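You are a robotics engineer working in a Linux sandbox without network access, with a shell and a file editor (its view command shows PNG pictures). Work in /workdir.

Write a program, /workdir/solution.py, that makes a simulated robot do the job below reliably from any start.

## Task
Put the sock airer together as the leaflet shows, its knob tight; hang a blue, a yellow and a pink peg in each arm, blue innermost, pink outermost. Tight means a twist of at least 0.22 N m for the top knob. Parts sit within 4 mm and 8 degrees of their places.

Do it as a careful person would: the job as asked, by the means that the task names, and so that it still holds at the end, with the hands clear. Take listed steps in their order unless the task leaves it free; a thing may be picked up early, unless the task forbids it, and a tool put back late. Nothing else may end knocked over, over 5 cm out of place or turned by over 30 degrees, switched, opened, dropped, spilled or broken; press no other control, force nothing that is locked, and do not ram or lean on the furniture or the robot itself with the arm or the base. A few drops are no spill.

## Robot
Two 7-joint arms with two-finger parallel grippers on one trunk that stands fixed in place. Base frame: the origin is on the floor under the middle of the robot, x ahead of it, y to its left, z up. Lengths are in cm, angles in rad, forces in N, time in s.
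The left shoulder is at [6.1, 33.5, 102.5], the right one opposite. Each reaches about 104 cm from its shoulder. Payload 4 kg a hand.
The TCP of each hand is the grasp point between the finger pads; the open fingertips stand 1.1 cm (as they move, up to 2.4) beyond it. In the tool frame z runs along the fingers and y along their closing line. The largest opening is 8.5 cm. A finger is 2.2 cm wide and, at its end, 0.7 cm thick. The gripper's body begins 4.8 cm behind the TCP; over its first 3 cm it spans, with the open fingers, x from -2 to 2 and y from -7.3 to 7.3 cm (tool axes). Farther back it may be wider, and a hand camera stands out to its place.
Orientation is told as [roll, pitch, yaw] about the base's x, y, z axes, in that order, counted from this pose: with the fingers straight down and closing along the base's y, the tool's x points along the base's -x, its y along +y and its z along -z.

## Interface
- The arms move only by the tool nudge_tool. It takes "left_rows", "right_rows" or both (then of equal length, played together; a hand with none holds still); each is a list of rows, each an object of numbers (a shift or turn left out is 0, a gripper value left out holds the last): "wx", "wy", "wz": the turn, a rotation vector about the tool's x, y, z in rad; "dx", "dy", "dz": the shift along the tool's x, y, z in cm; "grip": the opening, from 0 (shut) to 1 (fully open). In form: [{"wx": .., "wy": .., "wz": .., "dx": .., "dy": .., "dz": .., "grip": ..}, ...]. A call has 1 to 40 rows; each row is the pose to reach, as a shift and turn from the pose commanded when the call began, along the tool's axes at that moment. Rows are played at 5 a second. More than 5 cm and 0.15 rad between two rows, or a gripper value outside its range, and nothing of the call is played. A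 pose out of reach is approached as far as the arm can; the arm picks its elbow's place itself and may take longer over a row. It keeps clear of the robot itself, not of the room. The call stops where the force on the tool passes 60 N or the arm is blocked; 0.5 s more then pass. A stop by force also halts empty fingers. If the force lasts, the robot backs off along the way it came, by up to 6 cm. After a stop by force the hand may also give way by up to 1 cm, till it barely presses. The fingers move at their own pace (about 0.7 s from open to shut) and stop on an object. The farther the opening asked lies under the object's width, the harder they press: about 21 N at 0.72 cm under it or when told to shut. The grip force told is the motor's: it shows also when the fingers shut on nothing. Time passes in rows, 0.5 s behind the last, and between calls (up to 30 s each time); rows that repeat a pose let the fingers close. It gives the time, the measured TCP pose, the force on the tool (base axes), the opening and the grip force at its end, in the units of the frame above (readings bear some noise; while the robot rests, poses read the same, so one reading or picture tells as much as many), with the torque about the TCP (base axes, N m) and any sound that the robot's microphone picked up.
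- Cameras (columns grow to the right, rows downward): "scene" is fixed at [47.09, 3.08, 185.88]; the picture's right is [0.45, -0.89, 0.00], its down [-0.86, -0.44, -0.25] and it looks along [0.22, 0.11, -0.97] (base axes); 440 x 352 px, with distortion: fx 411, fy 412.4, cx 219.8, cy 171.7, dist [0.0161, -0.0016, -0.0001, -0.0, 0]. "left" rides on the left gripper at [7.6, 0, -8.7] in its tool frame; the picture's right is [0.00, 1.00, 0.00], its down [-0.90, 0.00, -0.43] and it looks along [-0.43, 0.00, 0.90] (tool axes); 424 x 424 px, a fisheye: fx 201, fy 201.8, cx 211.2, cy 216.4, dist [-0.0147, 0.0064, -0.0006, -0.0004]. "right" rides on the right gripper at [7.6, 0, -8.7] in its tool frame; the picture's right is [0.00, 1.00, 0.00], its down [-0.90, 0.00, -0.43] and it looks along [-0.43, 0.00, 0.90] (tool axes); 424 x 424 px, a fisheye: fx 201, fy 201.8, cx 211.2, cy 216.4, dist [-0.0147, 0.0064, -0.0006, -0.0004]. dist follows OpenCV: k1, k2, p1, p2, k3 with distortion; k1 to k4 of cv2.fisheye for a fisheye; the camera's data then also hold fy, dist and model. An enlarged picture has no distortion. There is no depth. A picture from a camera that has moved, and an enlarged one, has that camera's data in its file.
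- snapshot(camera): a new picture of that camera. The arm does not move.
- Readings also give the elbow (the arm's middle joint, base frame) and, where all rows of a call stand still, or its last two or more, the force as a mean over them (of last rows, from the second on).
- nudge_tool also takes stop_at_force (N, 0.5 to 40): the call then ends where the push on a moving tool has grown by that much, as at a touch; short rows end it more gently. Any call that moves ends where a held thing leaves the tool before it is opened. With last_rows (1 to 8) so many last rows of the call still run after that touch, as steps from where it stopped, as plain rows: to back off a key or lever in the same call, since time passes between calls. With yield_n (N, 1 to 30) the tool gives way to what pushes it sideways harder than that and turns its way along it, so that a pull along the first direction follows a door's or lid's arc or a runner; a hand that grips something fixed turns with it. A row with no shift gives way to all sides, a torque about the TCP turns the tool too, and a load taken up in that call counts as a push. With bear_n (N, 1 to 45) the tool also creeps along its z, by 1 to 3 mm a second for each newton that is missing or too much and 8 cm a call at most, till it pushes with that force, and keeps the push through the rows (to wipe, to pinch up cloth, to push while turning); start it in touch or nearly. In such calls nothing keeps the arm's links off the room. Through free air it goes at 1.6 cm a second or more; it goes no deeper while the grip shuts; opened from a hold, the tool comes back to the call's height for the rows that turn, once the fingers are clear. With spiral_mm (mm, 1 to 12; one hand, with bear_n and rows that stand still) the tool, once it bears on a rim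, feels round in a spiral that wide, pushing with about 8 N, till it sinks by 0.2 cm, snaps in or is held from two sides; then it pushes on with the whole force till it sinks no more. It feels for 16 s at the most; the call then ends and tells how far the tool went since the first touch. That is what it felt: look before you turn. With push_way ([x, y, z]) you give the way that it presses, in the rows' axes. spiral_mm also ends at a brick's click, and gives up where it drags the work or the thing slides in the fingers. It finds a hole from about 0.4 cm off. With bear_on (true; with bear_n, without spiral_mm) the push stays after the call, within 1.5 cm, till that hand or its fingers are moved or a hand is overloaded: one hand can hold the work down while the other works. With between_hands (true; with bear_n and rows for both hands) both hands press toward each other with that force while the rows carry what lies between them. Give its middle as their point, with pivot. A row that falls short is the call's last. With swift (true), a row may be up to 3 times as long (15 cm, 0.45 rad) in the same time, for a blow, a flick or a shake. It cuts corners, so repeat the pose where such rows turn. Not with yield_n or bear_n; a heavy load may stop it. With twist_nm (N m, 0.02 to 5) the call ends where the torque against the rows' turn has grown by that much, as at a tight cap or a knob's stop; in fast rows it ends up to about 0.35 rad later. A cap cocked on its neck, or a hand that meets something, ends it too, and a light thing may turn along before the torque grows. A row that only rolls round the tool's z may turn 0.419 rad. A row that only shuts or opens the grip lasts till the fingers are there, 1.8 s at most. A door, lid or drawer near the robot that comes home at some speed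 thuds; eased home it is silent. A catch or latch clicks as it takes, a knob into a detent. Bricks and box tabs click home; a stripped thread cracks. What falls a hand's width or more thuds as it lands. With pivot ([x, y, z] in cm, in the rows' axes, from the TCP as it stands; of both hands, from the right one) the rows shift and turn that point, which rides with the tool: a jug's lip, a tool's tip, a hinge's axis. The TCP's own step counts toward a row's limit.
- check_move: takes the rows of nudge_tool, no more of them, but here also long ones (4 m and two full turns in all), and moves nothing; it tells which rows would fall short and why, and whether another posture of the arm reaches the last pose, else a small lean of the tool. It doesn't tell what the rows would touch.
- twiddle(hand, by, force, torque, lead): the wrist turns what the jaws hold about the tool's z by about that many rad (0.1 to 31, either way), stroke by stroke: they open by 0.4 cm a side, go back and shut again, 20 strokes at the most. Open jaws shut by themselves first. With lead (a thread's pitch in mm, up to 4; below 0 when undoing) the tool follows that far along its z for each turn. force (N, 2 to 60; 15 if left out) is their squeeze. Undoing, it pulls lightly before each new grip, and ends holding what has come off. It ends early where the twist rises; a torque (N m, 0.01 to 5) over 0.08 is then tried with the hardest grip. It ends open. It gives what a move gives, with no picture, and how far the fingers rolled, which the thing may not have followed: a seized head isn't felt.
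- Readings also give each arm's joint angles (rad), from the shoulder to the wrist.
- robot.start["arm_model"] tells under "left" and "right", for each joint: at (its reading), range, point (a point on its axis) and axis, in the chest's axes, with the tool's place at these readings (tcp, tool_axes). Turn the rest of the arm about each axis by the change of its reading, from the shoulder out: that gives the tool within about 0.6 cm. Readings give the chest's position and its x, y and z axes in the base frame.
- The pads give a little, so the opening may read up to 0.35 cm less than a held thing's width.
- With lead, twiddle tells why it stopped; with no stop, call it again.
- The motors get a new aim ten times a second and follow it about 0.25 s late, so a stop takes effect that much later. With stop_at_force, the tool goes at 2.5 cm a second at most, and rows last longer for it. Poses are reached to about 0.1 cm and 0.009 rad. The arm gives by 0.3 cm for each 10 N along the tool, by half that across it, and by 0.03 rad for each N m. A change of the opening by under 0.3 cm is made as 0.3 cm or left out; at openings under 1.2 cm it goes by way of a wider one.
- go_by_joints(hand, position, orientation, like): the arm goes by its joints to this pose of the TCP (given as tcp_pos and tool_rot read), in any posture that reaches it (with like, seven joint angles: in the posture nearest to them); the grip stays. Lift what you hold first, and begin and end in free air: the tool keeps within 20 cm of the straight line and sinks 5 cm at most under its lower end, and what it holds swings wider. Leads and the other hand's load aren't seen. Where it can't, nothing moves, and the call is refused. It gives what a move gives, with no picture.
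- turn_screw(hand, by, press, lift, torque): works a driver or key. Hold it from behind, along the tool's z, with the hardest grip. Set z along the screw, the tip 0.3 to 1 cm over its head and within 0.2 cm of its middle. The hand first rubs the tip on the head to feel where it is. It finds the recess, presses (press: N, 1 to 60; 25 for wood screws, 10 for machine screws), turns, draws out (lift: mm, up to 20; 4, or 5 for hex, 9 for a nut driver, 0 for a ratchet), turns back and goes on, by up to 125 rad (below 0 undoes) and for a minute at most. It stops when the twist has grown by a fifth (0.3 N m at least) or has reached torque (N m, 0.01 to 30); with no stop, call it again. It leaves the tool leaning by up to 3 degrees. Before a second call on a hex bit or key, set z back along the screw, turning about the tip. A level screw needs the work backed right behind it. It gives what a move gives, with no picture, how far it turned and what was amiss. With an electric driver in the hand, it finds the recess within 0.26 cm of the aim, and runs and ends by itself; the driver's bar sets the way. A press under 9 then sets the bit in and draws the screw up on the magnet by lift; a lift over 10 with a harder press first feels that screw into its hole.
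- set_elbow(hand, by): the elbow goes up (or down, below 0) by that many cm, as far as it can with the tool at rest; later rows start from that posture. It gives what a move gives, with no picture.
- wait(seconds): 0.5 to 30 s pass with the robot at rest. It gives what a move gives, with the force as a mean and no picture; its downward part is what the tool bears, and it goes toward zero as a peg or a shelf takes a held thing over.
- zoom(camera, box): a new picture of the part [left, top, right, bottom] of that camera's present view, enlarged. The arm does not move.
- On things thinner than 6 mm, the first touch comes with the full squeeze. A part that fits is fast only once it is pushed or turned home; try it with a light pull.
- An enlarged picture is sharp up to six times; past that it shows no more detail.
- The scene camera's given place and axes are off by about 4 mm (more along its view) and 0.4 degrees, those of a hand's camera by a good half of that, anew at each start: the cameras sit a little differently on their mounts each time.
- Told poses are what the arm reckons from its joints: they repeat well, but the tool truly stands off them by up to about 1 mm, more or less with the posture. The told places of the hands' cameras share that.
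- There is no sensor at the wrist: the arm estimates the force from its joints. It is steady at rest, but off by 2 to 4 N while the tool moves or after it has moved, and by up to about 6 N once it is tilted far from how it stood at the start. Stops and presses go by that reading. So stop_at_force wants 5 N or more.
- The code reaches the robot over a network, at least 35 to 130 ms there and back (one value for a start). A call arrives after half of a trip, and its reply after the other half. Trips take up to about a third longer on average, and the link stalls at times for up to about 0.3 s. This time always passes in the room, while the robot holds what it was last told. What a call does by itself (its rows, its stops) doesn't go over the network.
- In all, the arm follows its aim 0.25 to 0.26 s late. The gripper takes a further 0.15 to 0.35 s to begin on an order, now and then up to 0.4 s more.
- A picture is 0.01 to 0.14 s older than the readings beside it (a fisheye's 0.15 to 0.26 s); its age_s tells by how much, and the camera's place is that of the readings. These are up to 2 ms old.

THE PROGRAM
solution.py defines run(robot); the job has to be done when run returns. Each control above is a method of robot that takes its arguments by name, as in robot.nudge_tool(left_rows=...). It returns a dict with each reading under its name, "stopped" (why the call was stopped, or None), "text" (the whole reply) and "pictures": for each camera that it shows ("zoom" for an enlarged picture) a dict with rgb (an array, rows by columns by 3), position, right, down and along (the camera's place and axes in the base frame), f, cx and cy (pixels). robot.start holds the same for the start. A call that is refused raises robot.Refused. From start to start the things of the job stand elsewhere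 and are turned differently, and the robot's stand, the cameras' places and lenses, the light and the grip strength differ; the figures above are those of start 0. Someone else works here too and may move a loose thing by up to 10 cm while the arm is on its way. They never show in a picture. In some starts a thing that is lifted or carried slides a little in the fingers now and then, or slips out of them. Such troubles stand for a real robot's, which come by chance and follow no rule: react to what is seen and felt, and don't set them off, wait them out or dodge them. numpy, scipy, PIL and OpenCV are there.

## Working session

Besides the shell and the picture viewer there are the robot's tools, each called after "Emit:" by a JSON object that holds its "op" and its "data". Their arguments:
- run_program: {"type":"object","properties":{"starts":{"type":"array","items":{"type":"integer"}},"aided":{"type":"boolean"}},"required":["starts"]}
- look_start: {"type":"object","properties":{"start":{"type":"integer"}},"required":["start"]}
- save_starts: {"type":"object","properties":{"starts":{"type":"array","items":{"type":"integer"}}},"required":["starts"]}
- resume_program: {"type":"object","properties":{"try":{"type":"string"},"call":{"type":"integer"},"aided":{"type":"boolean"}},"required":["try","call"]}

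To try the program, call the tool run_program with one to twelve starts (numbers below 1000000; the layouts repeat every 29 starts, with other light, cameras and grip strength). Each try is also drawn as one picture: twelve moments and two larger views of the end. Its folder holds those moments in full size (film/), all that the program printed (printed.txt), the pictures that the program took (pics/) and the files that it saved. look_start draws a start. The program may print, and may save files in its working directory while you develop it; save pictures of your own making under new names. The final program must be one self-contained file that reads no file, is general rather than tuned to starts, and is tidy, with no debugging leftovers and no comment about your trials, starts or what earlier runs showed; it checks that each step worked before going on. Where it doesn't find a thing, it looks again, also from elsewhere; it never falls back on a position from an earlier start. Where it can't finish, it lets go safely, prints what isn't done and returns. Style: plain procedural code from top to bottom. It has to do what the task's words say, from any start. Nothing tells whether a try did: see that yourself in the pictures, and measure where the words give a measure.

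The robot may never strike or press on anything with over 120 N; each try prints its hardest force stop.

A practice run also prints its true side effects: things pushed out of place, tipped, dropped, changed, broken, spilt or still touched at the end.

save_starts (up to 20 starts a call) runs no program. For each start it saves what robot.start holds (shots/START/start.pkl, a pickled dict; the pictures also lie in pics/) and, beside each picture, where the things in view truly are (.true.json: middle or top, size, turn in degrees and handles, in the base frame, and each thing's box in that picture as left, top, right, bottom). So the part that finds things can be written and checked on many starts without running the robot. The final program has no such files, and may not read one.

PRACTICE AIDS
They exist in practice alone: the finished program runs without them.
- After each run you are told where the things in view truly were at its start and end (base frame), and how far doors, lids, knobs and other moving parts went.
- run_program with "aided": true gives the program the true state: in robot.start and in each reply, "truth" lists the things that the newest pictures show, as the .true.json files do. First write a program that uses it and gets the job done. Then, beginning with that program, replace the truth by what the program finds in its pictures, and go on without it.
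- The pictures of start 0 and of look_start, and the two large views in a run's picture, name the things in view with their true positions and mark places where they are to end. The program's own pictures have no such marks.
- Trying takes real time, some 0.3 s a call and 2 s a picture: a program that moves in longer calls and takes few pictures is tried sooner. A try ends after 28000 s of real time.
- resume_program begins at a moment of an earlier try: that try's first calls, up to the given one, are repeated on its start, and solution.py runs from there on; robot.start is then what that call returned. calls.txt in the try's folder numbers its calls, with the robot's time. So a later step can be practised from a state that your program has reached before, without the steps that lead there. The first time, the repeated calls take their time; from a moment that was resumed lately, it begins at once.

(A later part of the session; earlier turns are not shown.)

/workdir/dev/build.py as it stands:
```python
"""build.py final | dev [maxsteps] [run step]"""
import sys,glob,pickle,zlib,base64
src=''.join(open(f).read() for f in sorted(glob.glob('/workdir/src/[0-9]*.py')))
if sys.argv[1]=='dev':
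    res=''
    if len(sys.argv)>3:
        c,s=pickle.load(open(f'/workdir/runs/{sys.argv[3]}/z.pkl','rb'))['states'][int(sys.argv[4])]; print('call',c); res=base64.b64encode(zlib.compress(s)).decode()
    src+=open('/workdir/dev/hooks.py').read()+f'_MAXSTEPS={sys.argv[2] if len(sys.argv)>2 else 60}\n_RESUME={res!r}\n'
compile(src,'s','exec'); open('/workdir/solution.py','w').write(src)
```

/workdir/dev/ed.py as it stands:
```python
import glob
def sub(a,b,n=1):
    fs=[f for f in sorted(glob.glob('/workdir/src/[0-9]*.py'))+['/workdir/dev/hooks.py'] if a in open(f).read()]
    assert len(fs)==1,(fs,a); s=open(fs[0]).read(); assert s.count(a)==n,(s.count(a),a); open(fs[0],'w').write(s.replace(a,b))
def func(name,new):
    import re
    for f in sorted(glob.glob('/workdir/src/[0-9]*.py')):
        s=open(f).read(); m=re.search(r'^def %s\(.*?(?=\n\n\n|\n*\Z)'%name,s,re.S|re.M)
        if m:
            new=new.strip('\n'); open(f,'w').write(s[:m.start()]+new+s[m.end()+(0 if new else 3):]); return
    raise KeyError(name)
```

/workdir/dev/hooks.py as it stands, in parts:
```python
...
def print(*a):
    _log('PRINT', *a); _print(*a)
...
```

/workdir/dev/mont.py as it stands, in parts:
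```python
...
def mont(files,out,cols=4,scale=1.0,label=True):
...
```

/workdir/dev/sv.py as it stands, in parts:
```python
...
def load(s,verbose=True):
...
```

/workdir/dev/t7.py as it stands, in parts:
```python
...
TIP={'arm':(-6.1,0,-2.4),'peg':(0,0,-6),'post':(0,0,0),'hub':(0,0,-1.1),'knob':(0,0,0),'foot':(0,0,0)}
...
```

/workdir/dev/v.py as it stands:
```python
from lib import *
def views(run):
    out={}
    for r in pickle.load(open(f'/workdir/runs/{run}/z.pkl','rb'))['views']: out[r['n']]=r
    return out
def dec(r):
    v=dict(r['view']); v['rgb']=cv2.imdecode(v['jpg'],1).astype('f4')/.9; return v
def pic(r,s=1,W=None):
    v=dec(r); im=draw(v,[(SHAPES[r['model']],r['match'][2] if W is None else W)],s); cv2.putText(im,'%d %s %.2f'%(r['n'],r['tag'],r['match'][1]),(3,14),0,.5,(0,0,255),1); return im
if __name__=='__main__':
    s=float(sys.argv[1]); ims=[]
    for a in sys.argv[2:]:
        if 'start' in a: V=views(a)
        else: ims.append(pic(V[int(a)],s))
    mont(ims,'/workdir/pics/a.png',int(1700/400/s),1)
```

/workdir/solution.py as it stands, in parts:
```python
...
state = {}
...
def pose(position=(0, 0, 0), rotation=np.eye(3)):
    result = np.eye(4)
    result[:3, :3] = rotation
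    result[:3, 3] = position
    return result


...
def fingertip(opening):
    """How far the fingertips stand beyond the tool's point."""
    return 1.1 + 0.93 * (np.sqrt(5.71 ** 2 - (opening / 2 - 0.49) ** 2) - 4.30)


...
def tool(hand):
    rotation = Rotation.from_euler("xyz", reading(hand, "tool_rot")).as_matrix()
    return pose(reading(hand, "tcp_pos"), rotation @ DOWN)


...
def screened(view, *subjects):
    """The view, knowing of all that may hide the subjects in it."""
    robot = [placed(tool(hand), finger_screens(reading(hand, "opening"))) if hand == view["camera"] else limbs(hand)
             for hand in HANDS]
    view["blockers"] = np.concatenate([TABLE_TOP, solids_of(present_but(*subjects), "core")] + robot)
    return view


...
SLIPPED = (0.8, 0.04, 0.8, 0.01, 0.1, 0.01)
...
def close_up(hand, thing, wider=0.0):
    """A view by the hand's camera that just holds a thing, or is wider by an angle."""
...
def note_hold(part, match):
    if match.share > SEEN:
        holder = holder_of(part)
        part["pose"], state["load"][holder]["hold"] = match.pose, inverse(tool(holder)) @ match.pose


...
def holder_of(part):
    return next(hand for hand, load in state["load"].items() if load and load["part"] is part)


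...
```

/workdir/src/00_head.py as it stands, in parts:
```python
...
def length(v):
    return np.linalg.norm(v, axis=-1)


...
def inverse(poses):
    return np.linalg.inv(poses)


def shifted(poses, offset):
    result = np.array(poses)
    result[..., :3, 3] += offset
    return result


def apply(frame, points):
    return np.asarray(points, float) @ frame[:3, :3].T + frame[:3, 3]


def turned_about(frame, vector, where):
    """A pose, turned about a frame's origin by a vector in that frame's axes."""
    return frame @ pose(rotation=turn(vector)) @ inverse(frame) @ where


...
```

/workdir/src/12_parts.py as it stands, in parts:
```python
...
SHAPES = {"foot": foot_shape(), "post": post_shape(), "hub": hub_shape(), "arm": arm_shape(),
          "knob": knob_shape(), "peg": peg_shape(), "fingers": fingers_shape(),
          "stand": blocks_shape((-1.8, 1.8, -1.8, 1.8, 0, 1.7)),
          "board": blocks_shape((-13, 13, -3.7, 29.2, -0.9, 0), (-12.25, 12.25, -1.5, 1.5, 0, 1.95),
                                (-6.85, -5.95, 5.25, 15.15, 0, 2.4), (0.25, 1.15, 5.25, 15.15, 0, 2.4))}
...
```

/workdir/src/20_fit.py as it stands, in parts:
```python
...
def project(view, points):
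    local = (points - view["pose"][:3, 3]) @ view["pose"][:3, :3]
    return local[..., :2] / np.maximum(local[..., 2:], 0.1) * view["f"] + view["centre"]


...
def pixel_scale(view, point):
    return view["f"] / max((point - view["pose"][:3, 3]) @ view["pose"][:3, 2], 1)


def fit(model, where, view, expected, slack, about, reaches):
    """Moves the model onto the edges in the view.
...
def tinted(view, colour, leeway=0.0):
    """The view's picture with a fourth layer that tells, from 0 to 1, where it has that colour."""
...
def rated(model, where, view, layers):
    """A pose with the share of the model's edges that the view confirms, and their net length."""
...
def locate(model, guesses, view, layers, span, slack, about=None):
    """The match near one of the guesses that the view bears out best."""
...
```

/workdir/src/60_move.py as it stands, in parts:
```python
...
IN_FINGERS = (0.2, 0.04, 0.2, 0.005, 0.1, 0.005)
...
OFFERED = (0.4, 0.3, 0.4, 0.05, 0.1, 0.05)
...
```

```bash
cd /workdir/dev; python - <<'E'
import pickle,numpy as np
np.set_printoptions(precision=2,suppress=True,linewidth=170)
R=pickle.load(open('/tmp/t7.pkl','rb'))
S=[r for r in R if r[4][2][2]>0.3 and np.isfinite(r[4][1][0])]
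print(len(S))
S.sort(key=lambda r:-(r[4][2][1]-r[4][1][1]))
f=lambda m:'e%.1f q%.2f d%.2f err %.2f %.0f'%m
for r in S[:26]: print(*r[:4],'| old q%.2f'%r[4][0][1],'|',f(r[4][1]),'|',f(r[4][2]))
print('near moves')
for r in sorted([r for r in R if r[4][1][2]>0.25],key=lambda r:-r[4][1][2])[:22]: print(*r[:4],'|',f(r[4][0]),'|',f(r[4][1]))
E
```

```text
123
start0 24 hub push | old q0.21 | e-1.7 q0.27 d0.11 err 0.08 -0 | e24.4 q0.82 d0.67 err 0.02 -0
start57 108 knob carry | old q0.22 | e-1.4 q0.26 d0.05 err nan nan | e6.0 q0.78 d0.31 err nan nan
start2 23 hub push | old q0.25 | e5.5 q0.39 d0.09 err 0.05 1 | e24.2 q0.79 d0.50 err 0.06 -0
start15 22 hub push | old q0.27 | e7.7 q0.47 d0.33 err 0.23 5 | e22.4 q0.84 d0.68 err 0.07 0
start57 25 hub carry | old q0.23 | e2.0 q0.31 d0.30 err 0.08 3 | e16.3 q0.64 d0.59 err 0.02 -1
start8 53 arm push | old q0.41 | e3.6 q0.47 d0.05 err 0.16 -1 | e9.0 q0.73 d0.30 err 0.07 -0
start46 74 arm push | old q0.39 | e3.9 q0.45 d0.03 err 0.07 -2 | e9.5 q0.71 d0.34 err 0.03 0
start40 81 knob carry | old q0.25 | e1.6 q0.39 d0.08 err nan nan | e5.2 q0.63 d0.40 err nan nan
start46 196 peg carry | old q0.48 | e1.8 q0.50 d0.05 err 0.23 -6 | e3.6 q0.67 d0.62 err 0.03 1
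start48 106 peg carry | old q0.46 | e1.7 q0.49 d0.05 err 0.31 -7 | e3.4 q0.65 d0.75 err 0.09 1
start56 77 arm push | old q0.49 | e12.1 q0.62 d0.26 err 0.23 -2 | e18.9 q0.78 d0.36 err 0.06 0
start40 123 peg carry | old q0.45 | e1.2 q0.46 d0.04 err 0.31 -5 | e2.5 q0.60 d0.64 err 0.06 0
start23 122 peg carry | old q0.47 | e1.6 q0.51 d0.04 err 0.32 -6 | e2.9 q0.65 d0.63 err 0.07 -0
start2 134 arm push | old q0.49 | e5.5 q0.48 d0.01 err 0.48 -10 | e7.0 q0.61 d0.56 err 0.96 -12
start3 79 arm push | old q0.52 | e4.9 q0.53 d0.02 err 0.11 -2 | e8.0 q0.67 d0.33 err 0.05 1
start46 215 peg carry | old q0.46 | e1.5 q0.50 d0.07 err 0.18 1 | e2.7 q0.63 d0.53 err 0.08 0
start42 144 peg carry | old q0.52 | e1.6 q0.51 d0.14 err 0.16 -4 | e2.7 q0.63 d0.58 err 0.05 1
start46 194 peg first | old q0.42 | e1.6 q0.49 d0.07 err 0.06 -1 | e3.1 q0.61 d0.60 err 0.25 5
start3 155 peg carry | old q0.46 | e2.1 q0.53 d0.20 err 0.24 -6 | e3.5 q0.65 d0.74 err 0.05 -0
start31 164 peg carry | old q0.54 | e3.2 q0.60 d0.18 err 0.10 -5 | e4.8 q0.71 d0.61 err 0.10 -0
start57 241 peg push | old q0.50 | e1.4 q0.51 d0.03 err nan nan | e2.1 q0.62 d0.71 err nan nan
start2 148 arm push | old q0.50 | e5.8 q0.50 d0.02 err 0.55 -8 | e6.9 q0.60 d0.58 err 1.04 -10
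start40 119 peg carry | old q0.50 | e2.0 q0.54 d0.08 err 0.25 -6 | e2.8 q0.63 d0.60 err 0.02 -0
start56 217 peg carry | old q0.47 | e1.3 q0.48 d0.09 err 0.26 -4 | e2.1 q0.57 d0.47 err 0.07 -0
start42 152 peg carry | old q0.51 | e2.1 q0.56 d0.09 err 0.12 -3 | e2.9 q0.65 d0.45 err 0.08 0
start40 199 peg carry | old q0.39 | e2.5 q0.56 d0.08 err nan nan | e3.3 q0.64 d0.70 err nan nan
near moves
start57 77 arm push | e15.1 q0.67 d0.00 err 0.07 -2 | e19.9 q0.77 d0.47 err 0.06 0
start15 22 hub push | e-1.5 q0.27 d0.00 err 0.15 0 | e7.7 q0.47 d0.33 err 0.23 5
start23 171 peg push | e0.7 q0.41 d0.00 err 0.42 -1 | e2.8 q0.62 d0.32 err 0.53 2
start57 25 hub carry | e-2.5 q0.23 d0.00 err 0.02 -2 | e2.0 q0.31 d0.30 err 0.08 3
start57 11 post first | e4.3 q0.53 d0.00 err 0.03 0 | e5.3 q0.58 d0.29 err 0.07 1
start15 32 arm push | e13.7 q0.62 d0.00 err 0.01 -4 | e20.8 q0.77 d0.27 err 0.06 -1
start8 58 arm first | e10.6 q0.66 d0.00 err 0.10 -5 | e11.9 q0.71 d0.27 err 0.10 -5
start40 22 hub carry | e-3.0 q0.21 d0.00 err 0.04 -1 | e27.3 q0.86 d0.27 err 0.04 0
start46 209 peg push | e1.2 q0.49 d0.00 err nan nan | e2.0 q0.59 d0.27 err nan nan
start3 124 peg carry | e2.0 q0.54 d0.00 err 0.13 -3 | e2.7 q0.63 d0.26 err 0.02 -0
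start56 77 arm push | e5.9 q0.49 d0.00 err 0.05 -3 | e12.1 q0.62 d0.26 err 0.23 -2
```

```bash
cd /workdir/dev; python - <<'E'
from v import *
ims=[]
for run,ns in (('021_start46',(194,196,214)),('021_start48',(104,105)),('021_start40',(118,122)),('021_start23',(120,121)),('021_start3',(154,208)),('021_start31',(163,)),('021_start42',(143,200))):
    V=views(run)
    for n in ns:
        r=V[n]; v=dec(r); c=project(v,apply(r['match'][2],(0,0,-2))).astype(int); h=int(pixel_scale(v,r['match'][2][:3,3])*2.2)
        im=pic(r,3); im=cv2.copyMakeBorder(im,600,600,600,600,0)[600+3*(c[1]-h):600+3*(c[1]+h),600+3*(c[0]-h*2//3):600+3*(c[0]+h*2//3)]
        im=cv2.resize(im,(240,360),interpolation=cv2.INTER_AREA); cv2.putText(im,'%d %.2f'%(n,r['match'][1]),(3,14),0,.5,(0,0,255),1); ims.append(im)
mont(ims,'/workdir/pics/a.png',7,1)
E
```

```text
(no output)
```

View /workdir/pics/a.png

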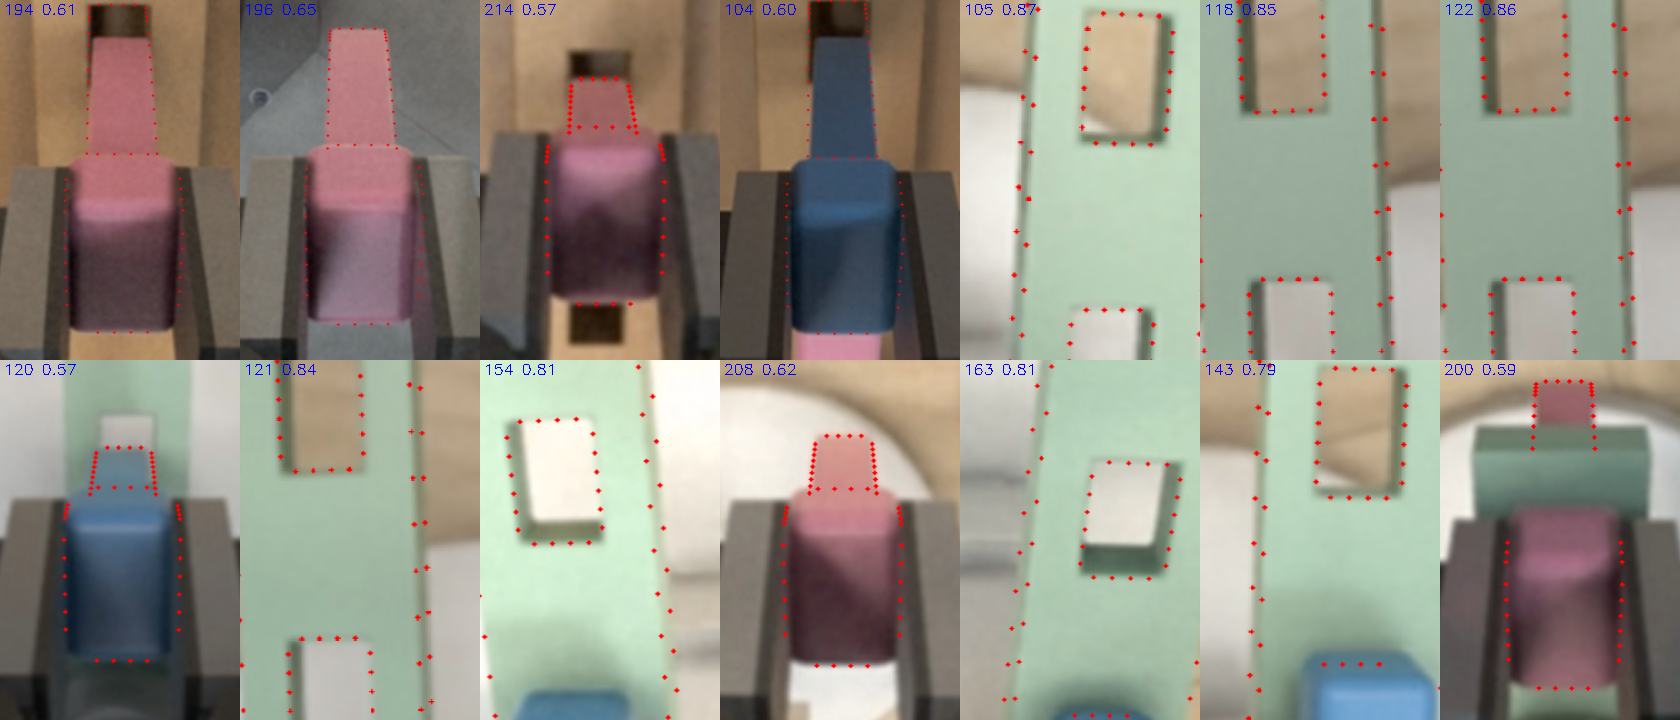

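```bash
cd /workdir/dev; cat > t8.py <<'E'
from t7 import *
def one(run):
    out=[]; L=open(f'/workdir/runs/{run}/log.txt').read().split('\n'); prev={}
    import re
    for a,b in zip(L,L[1:]):
        m=re.search(r' v(\d+) ',b)
        if m: prev[int(m.group(1))]='push' if 'off seat' in a else 'first' if ' loose ' in a else 'carry'
    H=None; rng=np.random.default_rng(1)
    for n,r in views(run).items():
        if r['tag']!='load' or r['kind']!='peg' or r['args'][1]==OFFERED: continue
        v=dec(r); M=SHAPES[r['kind']]; P=r['guesses'][len(r['guesses'])//2]; pads=r['args'][2]
        if prev[n]=='first': H=inverse(r['tool'])@P; k=0
        k+=1
        if k>5 or n>215: continue
        P=r['tool']@H; res=[]
        Q=shifted(turned_about(pads,Y*rng.choice([-.1,.1]),P),pads[:3,:3]@(rng.normal()*.1,0,rng.normal()*.2))
        d=lambda m: length((apply(m.pose,TIP['peg'])-apply(P,TIP['peg']))[:2])
        for lay in (tinted(v,r['colour'],.02),tinted(v,r['colour'],.08)):
            for G in (P,Q):
                near=rated(M,fit(M,G,v,G,IN_FINGERS,pads,(6,4,2.5,2)),v,lay); wide=locate(M,[G],v,lay,.7,IN_FINGERS,pads)
                res.append([(m.evidence,m.share,d(m)) for m in (near,wide)])
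        out.append((run[4:],n,r['colour'],prev.get(n),res))
    return out
if __name__=='__main__':
    runs=[f'021_start{s}' for s in (46,48,40,23,3,31,42,57)]
    with Pool(2) as p: R=sum(p.map(one,runs,1),[])
    pickle.dump(R,open('/tmp/t8.pkl','wb')); print(len(R))
E
time OMP_NUM_THREADS=1 OPENBLAS_NUM_THREADS=1 python t8.py; python - <<'E'
import pickle,numpy as np
R=pickle.load(open('/tmp/t8.pkl','rb'))
for ph in ('first','carry','push'):
    A=np.array([r[4] for r in R if r[3]==ph])
    for k,name in enumerate(('.02 still','.02 slid','.08 still','.08 slid')):
        B=A[:,k]; print(ph,len(A),name,'q',np.percentile(B[:,0,1],[5,50]).round(2),'near bad',(B[:,0,2]>.25).sum(),'wide bad',(B[:,1,2]>.25).sum(),[(m,int((np.where((B[:,1,1]>B[:,0,1]+m)&(B[:,1,0]>B[:,0,0]+8*m),B[:,1,2],B[:,0,2])>.25).sum())) for m in (.03,.05,.08,.12)])
E
```

```text
430
first 89 .02 still q [0.44 0.6 ] near bad 0 wide bad 3 [(0.03, 0), (0.05, 0), (0.08, 0), (0.12, 0)]
first 89 .02 slid q [0.32 0.49] near bad 86 wide bad 16 [(0.03, 20), (0.05, 31), (0.08, 49), (0.12, 66)]
first 89 .08 still q [0.48 0.61] near bad 0 wide bad 0 [(0.03, 0), (0.05, 0), (0.08, 0), (0.12, 0)]
first 89 .08 slid q [0.33 0.5 ] near bad 86 wide bad 13 [(0.03, 19), (0.05, 27), (0.08, 46), (0.12, 67)]
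carry 182 .02 still q [0.46 0.6 ] near bad 0 wide bad 1 [(0.03, 1), (0.05, 1), (0.08, 1), (0.12, 0)]
carry 182 .02 slid q [0.35 0.49] near bad 162 wide bad 15 [(0.03, 19), (0.05, 31), (0.08, 71), (0.12, 99)]
carry 182 .08 still q [0.49 0.62] near bad 0 wide bad 2 [(0.03, 1), (0.05, 1), (0.08, 0), (0.12, 0)]
carry 182 .08 slid q [0.35 0.5 ] near bad 162 wide bad 10 [(0.03, 15), (0.05, 21), (0.08, 55), (0.12, 94)]
push 159 .02 still q [0.43 0.56] near bad 1 wide bad 4 [(0.03, 3), (0.05, 2), (0.08, 1), (0.12, 1)]
push 159 .02 slid q [0.3  0.48] near bad 158 wide bad 143 [(0.03, 145), (0.05, 146), (0.08, 148), (0.12, 153)]
push 159 .08 still q [0.45 0.57] near bad 1 wide bad 5 [(0.03, 4), (0.05, 3), (0.08, 1), (0.12, 1)]
push 159 .08 slid q [0.32 0.5 ] near bad 158 wide bad 143 [(0.03, 144), (0.05, 146), (0.08, 148), (0.12, 151)]
real	2m24.353s
user	4m36.612s
sys	0m0.478s
```

```bash
cd /workdir; python - <<'E'
import sys; sys.path.insert(0,'dev')
from ed import *
func('layers_for','''
def layers_for(thing, view):
    """The view tinted for a thing; the post, and whatever is held, take on the colours round them."""
    if thing["kind"] == "peg":
        return tinted(view, thing["colour"], 0.08 if thing["status"] == "held" else 0.02)
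    if thing["kind"] == "post" or thing["status"] == "held":
        return tinted(view, "any")
    return tinted(view, thing["colour"], 0.2 if thing["kind"] == "knob" else 0.02)
''')
func('measure_load','''
def measure_load(hand, part):
    """Finds with a hand's camera how a part sits in the fingers; the more it has slid, the clearer that must be."""
    holder, model, before = holder_of(part), SHAPES[part["kind"]], part["pose"]
    pads = tool(holder) @ pose((fingertip(state["load"][holder]["width"]) - 0.7) * Z)
    view = screened(close_up(hand, part), part)
    slack, layers = IN_FINGERS if hand == holder else OFFERED, layers_for(part, view)
    match = rated(model, fit(model, before, view, before, slack, pads, (6, 4, 2.5, 2)), view, layers)
    moved = locate(model, [before], view, layers, 0.7, slack, pads)
    if moved.share > match.share + 0.035 and moved.evidence > match.evidence + 0.3:
        match = moved
    if match.share < 0.55:
        view = screened(close_up(hand, part, 0.2), part)
        guesses = [turned_about(pads, Y * swing, before) for swing in np.linspace(-1.5, 1.5, 31)]
        swung = locate(model, guesses, view, tinted(view, part["colour"], 0.06), 2.0, SLIPPED, pads)
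        old, new = (rated(model, one.pose, view, layers_for(part, view)) for one in (match, swung))
        if new.share > max(old.share, match.share) + 0.12 and new.evidence > old.evidence + 1:
            match = new
    note_hold(part, match)
''')
E
sed -i '/check_move/d' dev/e1.py; python dev/build.py dev 60 021_start57 25; cat dev/e1.py >> solution.py
```

```text
call 1001
```

Emit:
{"op": "resume_program", "data": {"try": "021_start57", "call": 1001, "aided": true}}

```text
start 57: the program ran to its end; ended at 1758 s after 70 calls; force stops 0; side effects: airer clip is still touched; picture: runs/023_start57/film.png
truly, at the start (base frame, cm): airer foot middle [73.8, 9.8, 74.6], turned -119.0 degrees; square post middle [85.8, 37.5, 81.8], turned -90.0 degrees; square hub middle [86.4, -11.0, 74.0], turned -76.0 degrees; slotted arm middle [58.4, 30.2, 72.9], turned 79.0 degrees; slotted arm middle [79.0, 32.0, 73.0], turned -94.0 degrees; slotted arm middle [68.0, -22.5, 73.4], turned -85.0 degrees; slotted arm middle [91.4, -24.5, 73.1], turned 51.0 degrees; pink airer peg middle [63.1, 53.0, 75.9], turned -90.0 degrees; blue airer peg middle [63.1, 48.8, 75.9], turned -90.0 degrees; yellow airer peg middle [63.1, 44.6, 75.9], turned -90.0 degrees; yellow airer peg middle [63.1, 40.4, 75.9], turned -90.0 degrees; pink airer peg middle [63.1, 36.2, 75.9], turned -90.0 degrees; blue airer peg middle [63.1, 32.0, 75.9], turned -90.0 degrees; yellow airer peg middle [63.5, -8.1, 75.9], turned -86.0 degrees; pink airer peg middle [63.8, -12.3, 75.9], turned -86.0 degrees; blue airer peg middle [64.1, -16.5, 75.9], turned -86.0 degrees
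truly, at the end (base frame, cm): airer foot middle [66.8, 14.0, 74.7], turned -88.0 degrees; square post middle [67.0, 14.0, 83.2], turned -178.0 degrees; square hub middle [67.1, 14.0, 88.9], turned -89.0 degrees; slotted arm middle [59.1, 13.8, 89.6], turned -179.0 degrees; slotted arm middle [67.2, 22.0, 89.4], turned 90.0 degrees; slotted arm middle [67.3, 5.9, 89.3], turned -89.0 degrees; slotted arm middle [75.2, 14.0, 89.0], turned 0.0 degrees; pink airer peg middle [54.0, 13.7, 89.6], turned 180.0 degrees; blue airer peg middle [61.0, 13.8, 89.4], turned -180.0 degrees; yellow airer peg middle [76.9, 14.0, 88.8], turned -179.0 degrees; yellow airer peg middle [67.2, 23.6, 89.2], turned 90.0 degrees; pink airer peg middle [67.2, 27.2, 89.2], turned 90.0 degrees; blue airer peg middle [67.2, 20.2, 89.2], turned -90.0 degrees; yellow airer peg middle [57.5, 13.8, 89.5], turned -178.0 degrees; pink airer peg middle [67.4, 0.8, 89.2], turned -90.0 degrees; blue airer peg middle [73.4, 14.0, 89.0], turned 0.0 degrees
cut short
```

```bash
cd /workdir; sed -E 's/ +/ /g; s/\[ /[/g; s/array//g; s/rot \[[^]]*\]//' runs/$(ls runs | tail -1)/log.txt | tail -33 | cut -c9-200
```

```text
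 tool z in seat [0.52 -0. -0.85] f0 [-3.09 0.23 2.7 ]
 h 4.92 give [-0. -0.08 0.01]  F [0.2 -0.3 0.6] 
 h 4.66 give [-0. -0.07 -0. ]  F [0.6 -0.21 1.3 ] 
 h 4.40 give [-0. -0.07 -0.01]  F [0.5 -0.51 2.2 ] [('foot', ([66.7, 14. , 74.6]), 0), (' hub', ([66.8, 14. , 88.8]), 0)]
 h 4.22 give [0.01 -0.09 0.06]  F [1.5 -0.02 2.3 ] 
 h 3.99 give [0.03 -0.04 0.08]  F [3.41 0.46 3.5 ] 
 h 3.83 give [0.01 -0.06 0.17]  F [2.61 0.47 4.3 ] [('foot', ([66.7, 14. , 74.6]), 0), (' hub', ([66.9, 14. , 88.8]), 1)]
 h 3.55 give [-0.02 -0.09 0.14]  F [2.11 0.88 4.7 ] 
 h 3.52 give [-0.03 -0.08 0.36]  F [1.51 0.48 6. ] 
 h 3.35 give [0.03 -0.09 0.44]  F [1.92 1.08 7.1 ] [('foot', ([66.7, 14. , 74.6]), 0), (' hub', ([66.9, 14. , 88.8]), 1)]
 h 3.00 give [0.05 -0.04 0.34]  F [2.11 -0.12 5.8 ] 
 h 2.85 give [0.05 -0.08 0.43]  F [2.61 0.37 6.9 ] 
 h 2.60 give [0.02 -0.08 0.43]  F [3.61 0.26 5.4 ] [('foot', ([66.7, 14. , 74.6]), 0), (' hub', ([66.9, 14. , 88.8]), 1)]
 h 2.44 give [0.02 -0.11 0.52]  F [2.51 0.37 7. ] 
 h 2.15 give [0.03 -0.09 0.48]  F [2.11 0.48 6.4 ] 
 h 2.00 give [0.03 -0.11 0.58]  F [1.61 0.08 6.9 ] [('foot', ([66.7, 14. , 74.6]), 0), (' hub', ([66.9, 14. , 88.8]), 1)]
 h 1.63 give [0.04 -0.11 0.46]  F [2.51 0.37 6.5 ] 
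 h 1.33 give [0.05 -0.11 0.41]  F [3.51 -0.04 6.2 ] 
 h 1.28 give [0.05 -0.11 0.61]  F [2.71 0.27 7.4 ] [('foot', ([66.7, 14. , 74.6]), 0), (' hub', ([66.9, 14. , 88.8]), 1)]
 h 0.88 give [0.07 -0.12 0.46]  F [2.5 -0.73 6.2 ] 
 h 0.79 give [0.07 -0.11 0.62]  F [1.6 -0.52 7.2 ] 
 h 0.40 give [0.09 -0.12 0.48]  F [3.5 -1.34 6.99] [('foot', ([66.7, 14. , 74.6]), 0), (' hub', ([66.9, 14. , 88.8]), 1)]
 h 0.37 give [0.08 -0.11 0.7 ]  F [3.2 -1.24 8.4 ] 
 h -0.02 give [0.09 -0.09 0.56]  F [4.8 -1.25 6.79] 
 h -0.14 give [0.1 -0.09 0.69]  F [4.4 -1.35 7.29] [('foot', ([66.7, 14. , 74.6]), 0), (' hub', ([66.9, 14. , 88.8]), 1)]
 h -0.35 give [0.1 -0.06 0.73]  F [3.1 -1.44 8.3 ] 
 h -0.38 give [0.11 -0.07 0.95]  F [2.4 -1.33 10.6 ] 
 h -0.41 give [0.1 -0.1 1.17]  F [1.6 -1.22 12.6 ] [('foot', ([66.7, 14. , 74.6]), 0), (' hub', ([66.9, 14. , 88.8]), 1)]
 h -0.44 give [0.13 -0.12 1.39]  F [1.2 -1.62 14.4 ] 
 h -0.49 give [0.26 -0.13 1.58]  F [2.1 -2.03 17.5 ] 
 h -0.53 give [0.31 -0.13 1.79]  F [3.6 -1.94 15.39] [('foot', ([66.8, 14. , 74.7]), 1), (' hub', ([67.1, 14. , 88.9]), 2)]
 PRINT cut short
 END real 152 cpu 6
```

```bash
cd /workdir; dev/lg 021_start35 95 300 170 | grep -E "way|PRINT|loose|survey" | head -24; echo; dev/lg 021_start57 130 640 170 | grep -E "way arm.* g[1-9]|PRINT|press None left [^o]*$|STEP" | head -50
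```

```text
 101 164 way hub left cost inf g0 at [0. 0.29 -1.57] z [0. 0.87 0.5] y [1. 0. 0.] hold 1.8
 101 164 PRINT Trying again: no hand can take the hub.
 129 172 survey s17 scene cpu 14 missing []
 129 172 way hub left cost inf g0 at [0. 0.29 -1.57] z [0. 0.87 0.5] y [1. 0. 0.] hold 1.8
 129 172 PRINT Trying again: no hand can take the hub.
 159 195 survey s18 scene cpu 13 missing []
 159 195 way hub left cost inf g0 at [0. 0.29 -1.57] z [0. 0.87 0.5] y [1. 0. 0.] hold 1.8
 159 195 PRINT Trying again: no hand can take the hub.
 189 217 survey s19 scene cpu 13 missing []
 189 217 way hub left cost inf g0 at [0. 0.29 -1.57] z [0. 0.87 0.5] y [1. 0. 0.] hold 1.8
 189 217 PRINT Trying again: no hand can take the hub.
 219 240 survey s20 scene cpu 13 missing []
 219 240 way hub left cost 2.6 g146 at [0. 1.31 0.97] z [0. -0.87 -0.5] y [1. 0. 0.] hold 0.1
 226 270 v21 loose left q0.47 e2.7 hub#4 [78.49 27.07 76.46] y176.5 t90.1 ERR [-0.51 -1.53 2.46] y0 t90
 226 270 PRINT Trying again: the hub is not where it was.
 255 280 survey s22 scene cpu 12 missing []
 255 280 way hub left cost 0.8 g373 at [-0.39 0. 1.87] z [0.26 0. -0.97] y [-0. -1. -0.] hold 0.2
 258 305 v23 loose left q0.93 e26.3 hub#4 [79. 28.59 74.] y-3.5 t0.0 ERR [-0. -0.01 -0.] y0 t0
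 263 312 v24 loose left q0.77 e23.8 hub#4 [78.97 28.6 74.] y-3.5 t0.0 ERR [-0.03 0. 0.] y1 t0
 266 317 way hub left cost 0.6 g0 at [-0.41 -0.01 1.95] z [0.26 0. -0.97] y [0. -1. -0.] hold 0.2
 283 343 way arm left cost 1.5 g96 at [-5.2 0. 2.13] z [0. 0. -1.] y [0. 1. 0.] hold 0.6
 287 352 v33 loose left q0.58 e11.2 arm#17 [61. 27.27 74.75] y125.0 t0.5 ERR [0. -0.13 0.05] y-0 t0
 292 360 v34 loose left q0.72 e13.0 arm#17 [61.02 27.27 74.73] y125.0 t0.4 ERR [0.02 -0.13 0.03] y0 t0
 296 364 way arm left cost 0.5 g0 at [-5.25 -0.01 2.25] z [-0. 0. -1.] y [0. 1. 0.] hold 0.8

 145 241 STEP 3 arm 4 real 611 cpu 83
 145 241 way arm left cost 1.8 g96 at [-5.2 0. 2.13] z [0. 0. -1.] y [0. 1. 0.] hold 0.6
 156 268 press None left [-0.01 0. -0.04] F [-1.3 -0.6 1.4] 
 176 295 STEP 4 arm 3 real 691 cpu 91
 176 295 way arm right cost 11.3 g84 at [-6.17 0. 2.2] z [0.5 0. -0.87] y [0. 1. 0.] hold 1.6
 186 319 press None left [-0.01 1.13 3.02] F [-0.2 0.8 -0.6] 
 188 322 PRINT Trying again: the right hand did not get round the arm.
 216 329 STEP 5 arm 3 real 753 cpu 107
 216 329 way arm left cost 2.4 g96 at [-5.2 0. 2.13] z [0. 0. -1.] y [0. 1. 0.] hold 0.6
 219 350 way arm left cost 7.0 g1574 at [-4.52 -0.15 2.23] z [-0.25 0.08 -0.97] y [0.3 0.96 0.] hold 3.3
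 227 363 press None left [0.02 0. 0.03] F [-0.6 -3.2 4.3] 
 248 392 STEP 6 arm 2 real 829 cpu 116
 248 392 way arm right cost 13.9 HANDOVER g1261 at [-8.16 0. -0.99] z [0.97 0. -0.26] y [-0. -1. -0.] hold 1.4
 258 416 press None left [-0.02 -0. -0.01] F [-1.3 3.1 1.5] 
 260 419 PRINT Trying again: the right hand did not get round the arm.
 288 426 STEP 7 arm 2 real 883 cpu 132
 288 426 way arm right cost 12.6 HANDOVER g1262 at [-8.12 0. -0.52] z [0.87 0. -0.5] y [0. 1. 0.] hold 1.5
 291 446 way arm right cost 12.2 HANDOVER g1262 at [-8.12 0. -0.52] z [0.87 0. -0.5] y [0. 1. 0.] hold 1.5
 298 458 press None left [0.02 0.05 0.01] F [-0.5 2.8 0.8] 
 300 461 PRINT Trying again: the arm is not where it was.
 330 470 STEP 8 arm 2 real 945 cpu 152
 330 470 way arm right cost 15.0 HANDOVER g203 at [-6.27 0. 0.48] z [0.97 0. -0.26] y [-0. -1. -0.] hold 0.2
 340 506 press None left [-0.02 -0.05 -0.03] F [-0.8 3.2 0.5] 
 356 534 press None left [0.01 0.01 -0.09] F [-2.3 0.7 3.1] 
 395 590 STEP 9 arm 1 real 1106 cpu 169
 395 590 way arm right cost 22.3 HANDOVER g222 at [-4.9 0. 2.23] z [0.26 0. -0.97] y [0. 1. 0.] hold 0.9
 400 607 way arm left cost 12.8 g79 at [-6.57 0. 2.02] z [0.71 0. -0.71] y [-0. -1. -0.] hold 2.0
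 410 633 press None left [0.17 0.05 0.36] F [-1.1 1.4 1.9] 
 412 637 PRINT Trying again: the left hand did not get round the arm.
 440 647 STEP 10 arm 1 real 1183 cpu 187
 440 647 way arm right cost 21.2 HANDOVER g222 at [-4.9 0. 2.23] z [0.26 0. -0.97] y [0. 1. 0.] hold 0.9
 443 666 way arm left cost 13.6 g79 at [-6.57 0. 2.02] z [0.71 0. -0.71] y [-0. -1. -0.] hold 2.0
 452 690 press None left [0.09 1.91 3.11] F [-1.7 2.4 1.4] 
 454 693 PRINT Trying again: the left hand did not get round the arm.
 484 705 STEP 11 arm 1 real 1260 cpu 205
 484 705 way arm right cost 21.3 HANDOVER g222 at [-4.9 0. 2.23] z [0.26 0. -0.97] y [0. 1. 0.] hold 0.9
 489 727 way arm left cost 14.0 g78 at [-6.57 0. 2.02] z [0.71 0. -0.71] y [0. 1. 0.] hold 2.0
 498 752 press None left [0.22 1.95 3.15] F [-2.2 1.3 2.] 
 500 755 PRINT Trying again: the left hand did not get round the arm.
 528 764 STEP 12 arm 1 real 1325 cpu 225
 528 764 way arm right cost 20.5 HANDOVER g222 at [-4.9 0. 2.23] z [0.26 0. -0.97] y [0. 1. 0.] hold 0.9
 531 786 way arm left cost 15.9 g78 at [-6.57 0. 2.02] z [0.71 0. -0.71] y [0. 1. 0.] hold 2.0
 541 812 press None left [0.14 0.12 0.48] F [-2.8 1.3 0.4] 
 564 840 STEP 13 knob 1 real 1399 cpu 237
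 574 864 press None left [0.11 -0.01 0.04] F [-1. 1.4 -0.2] 
```

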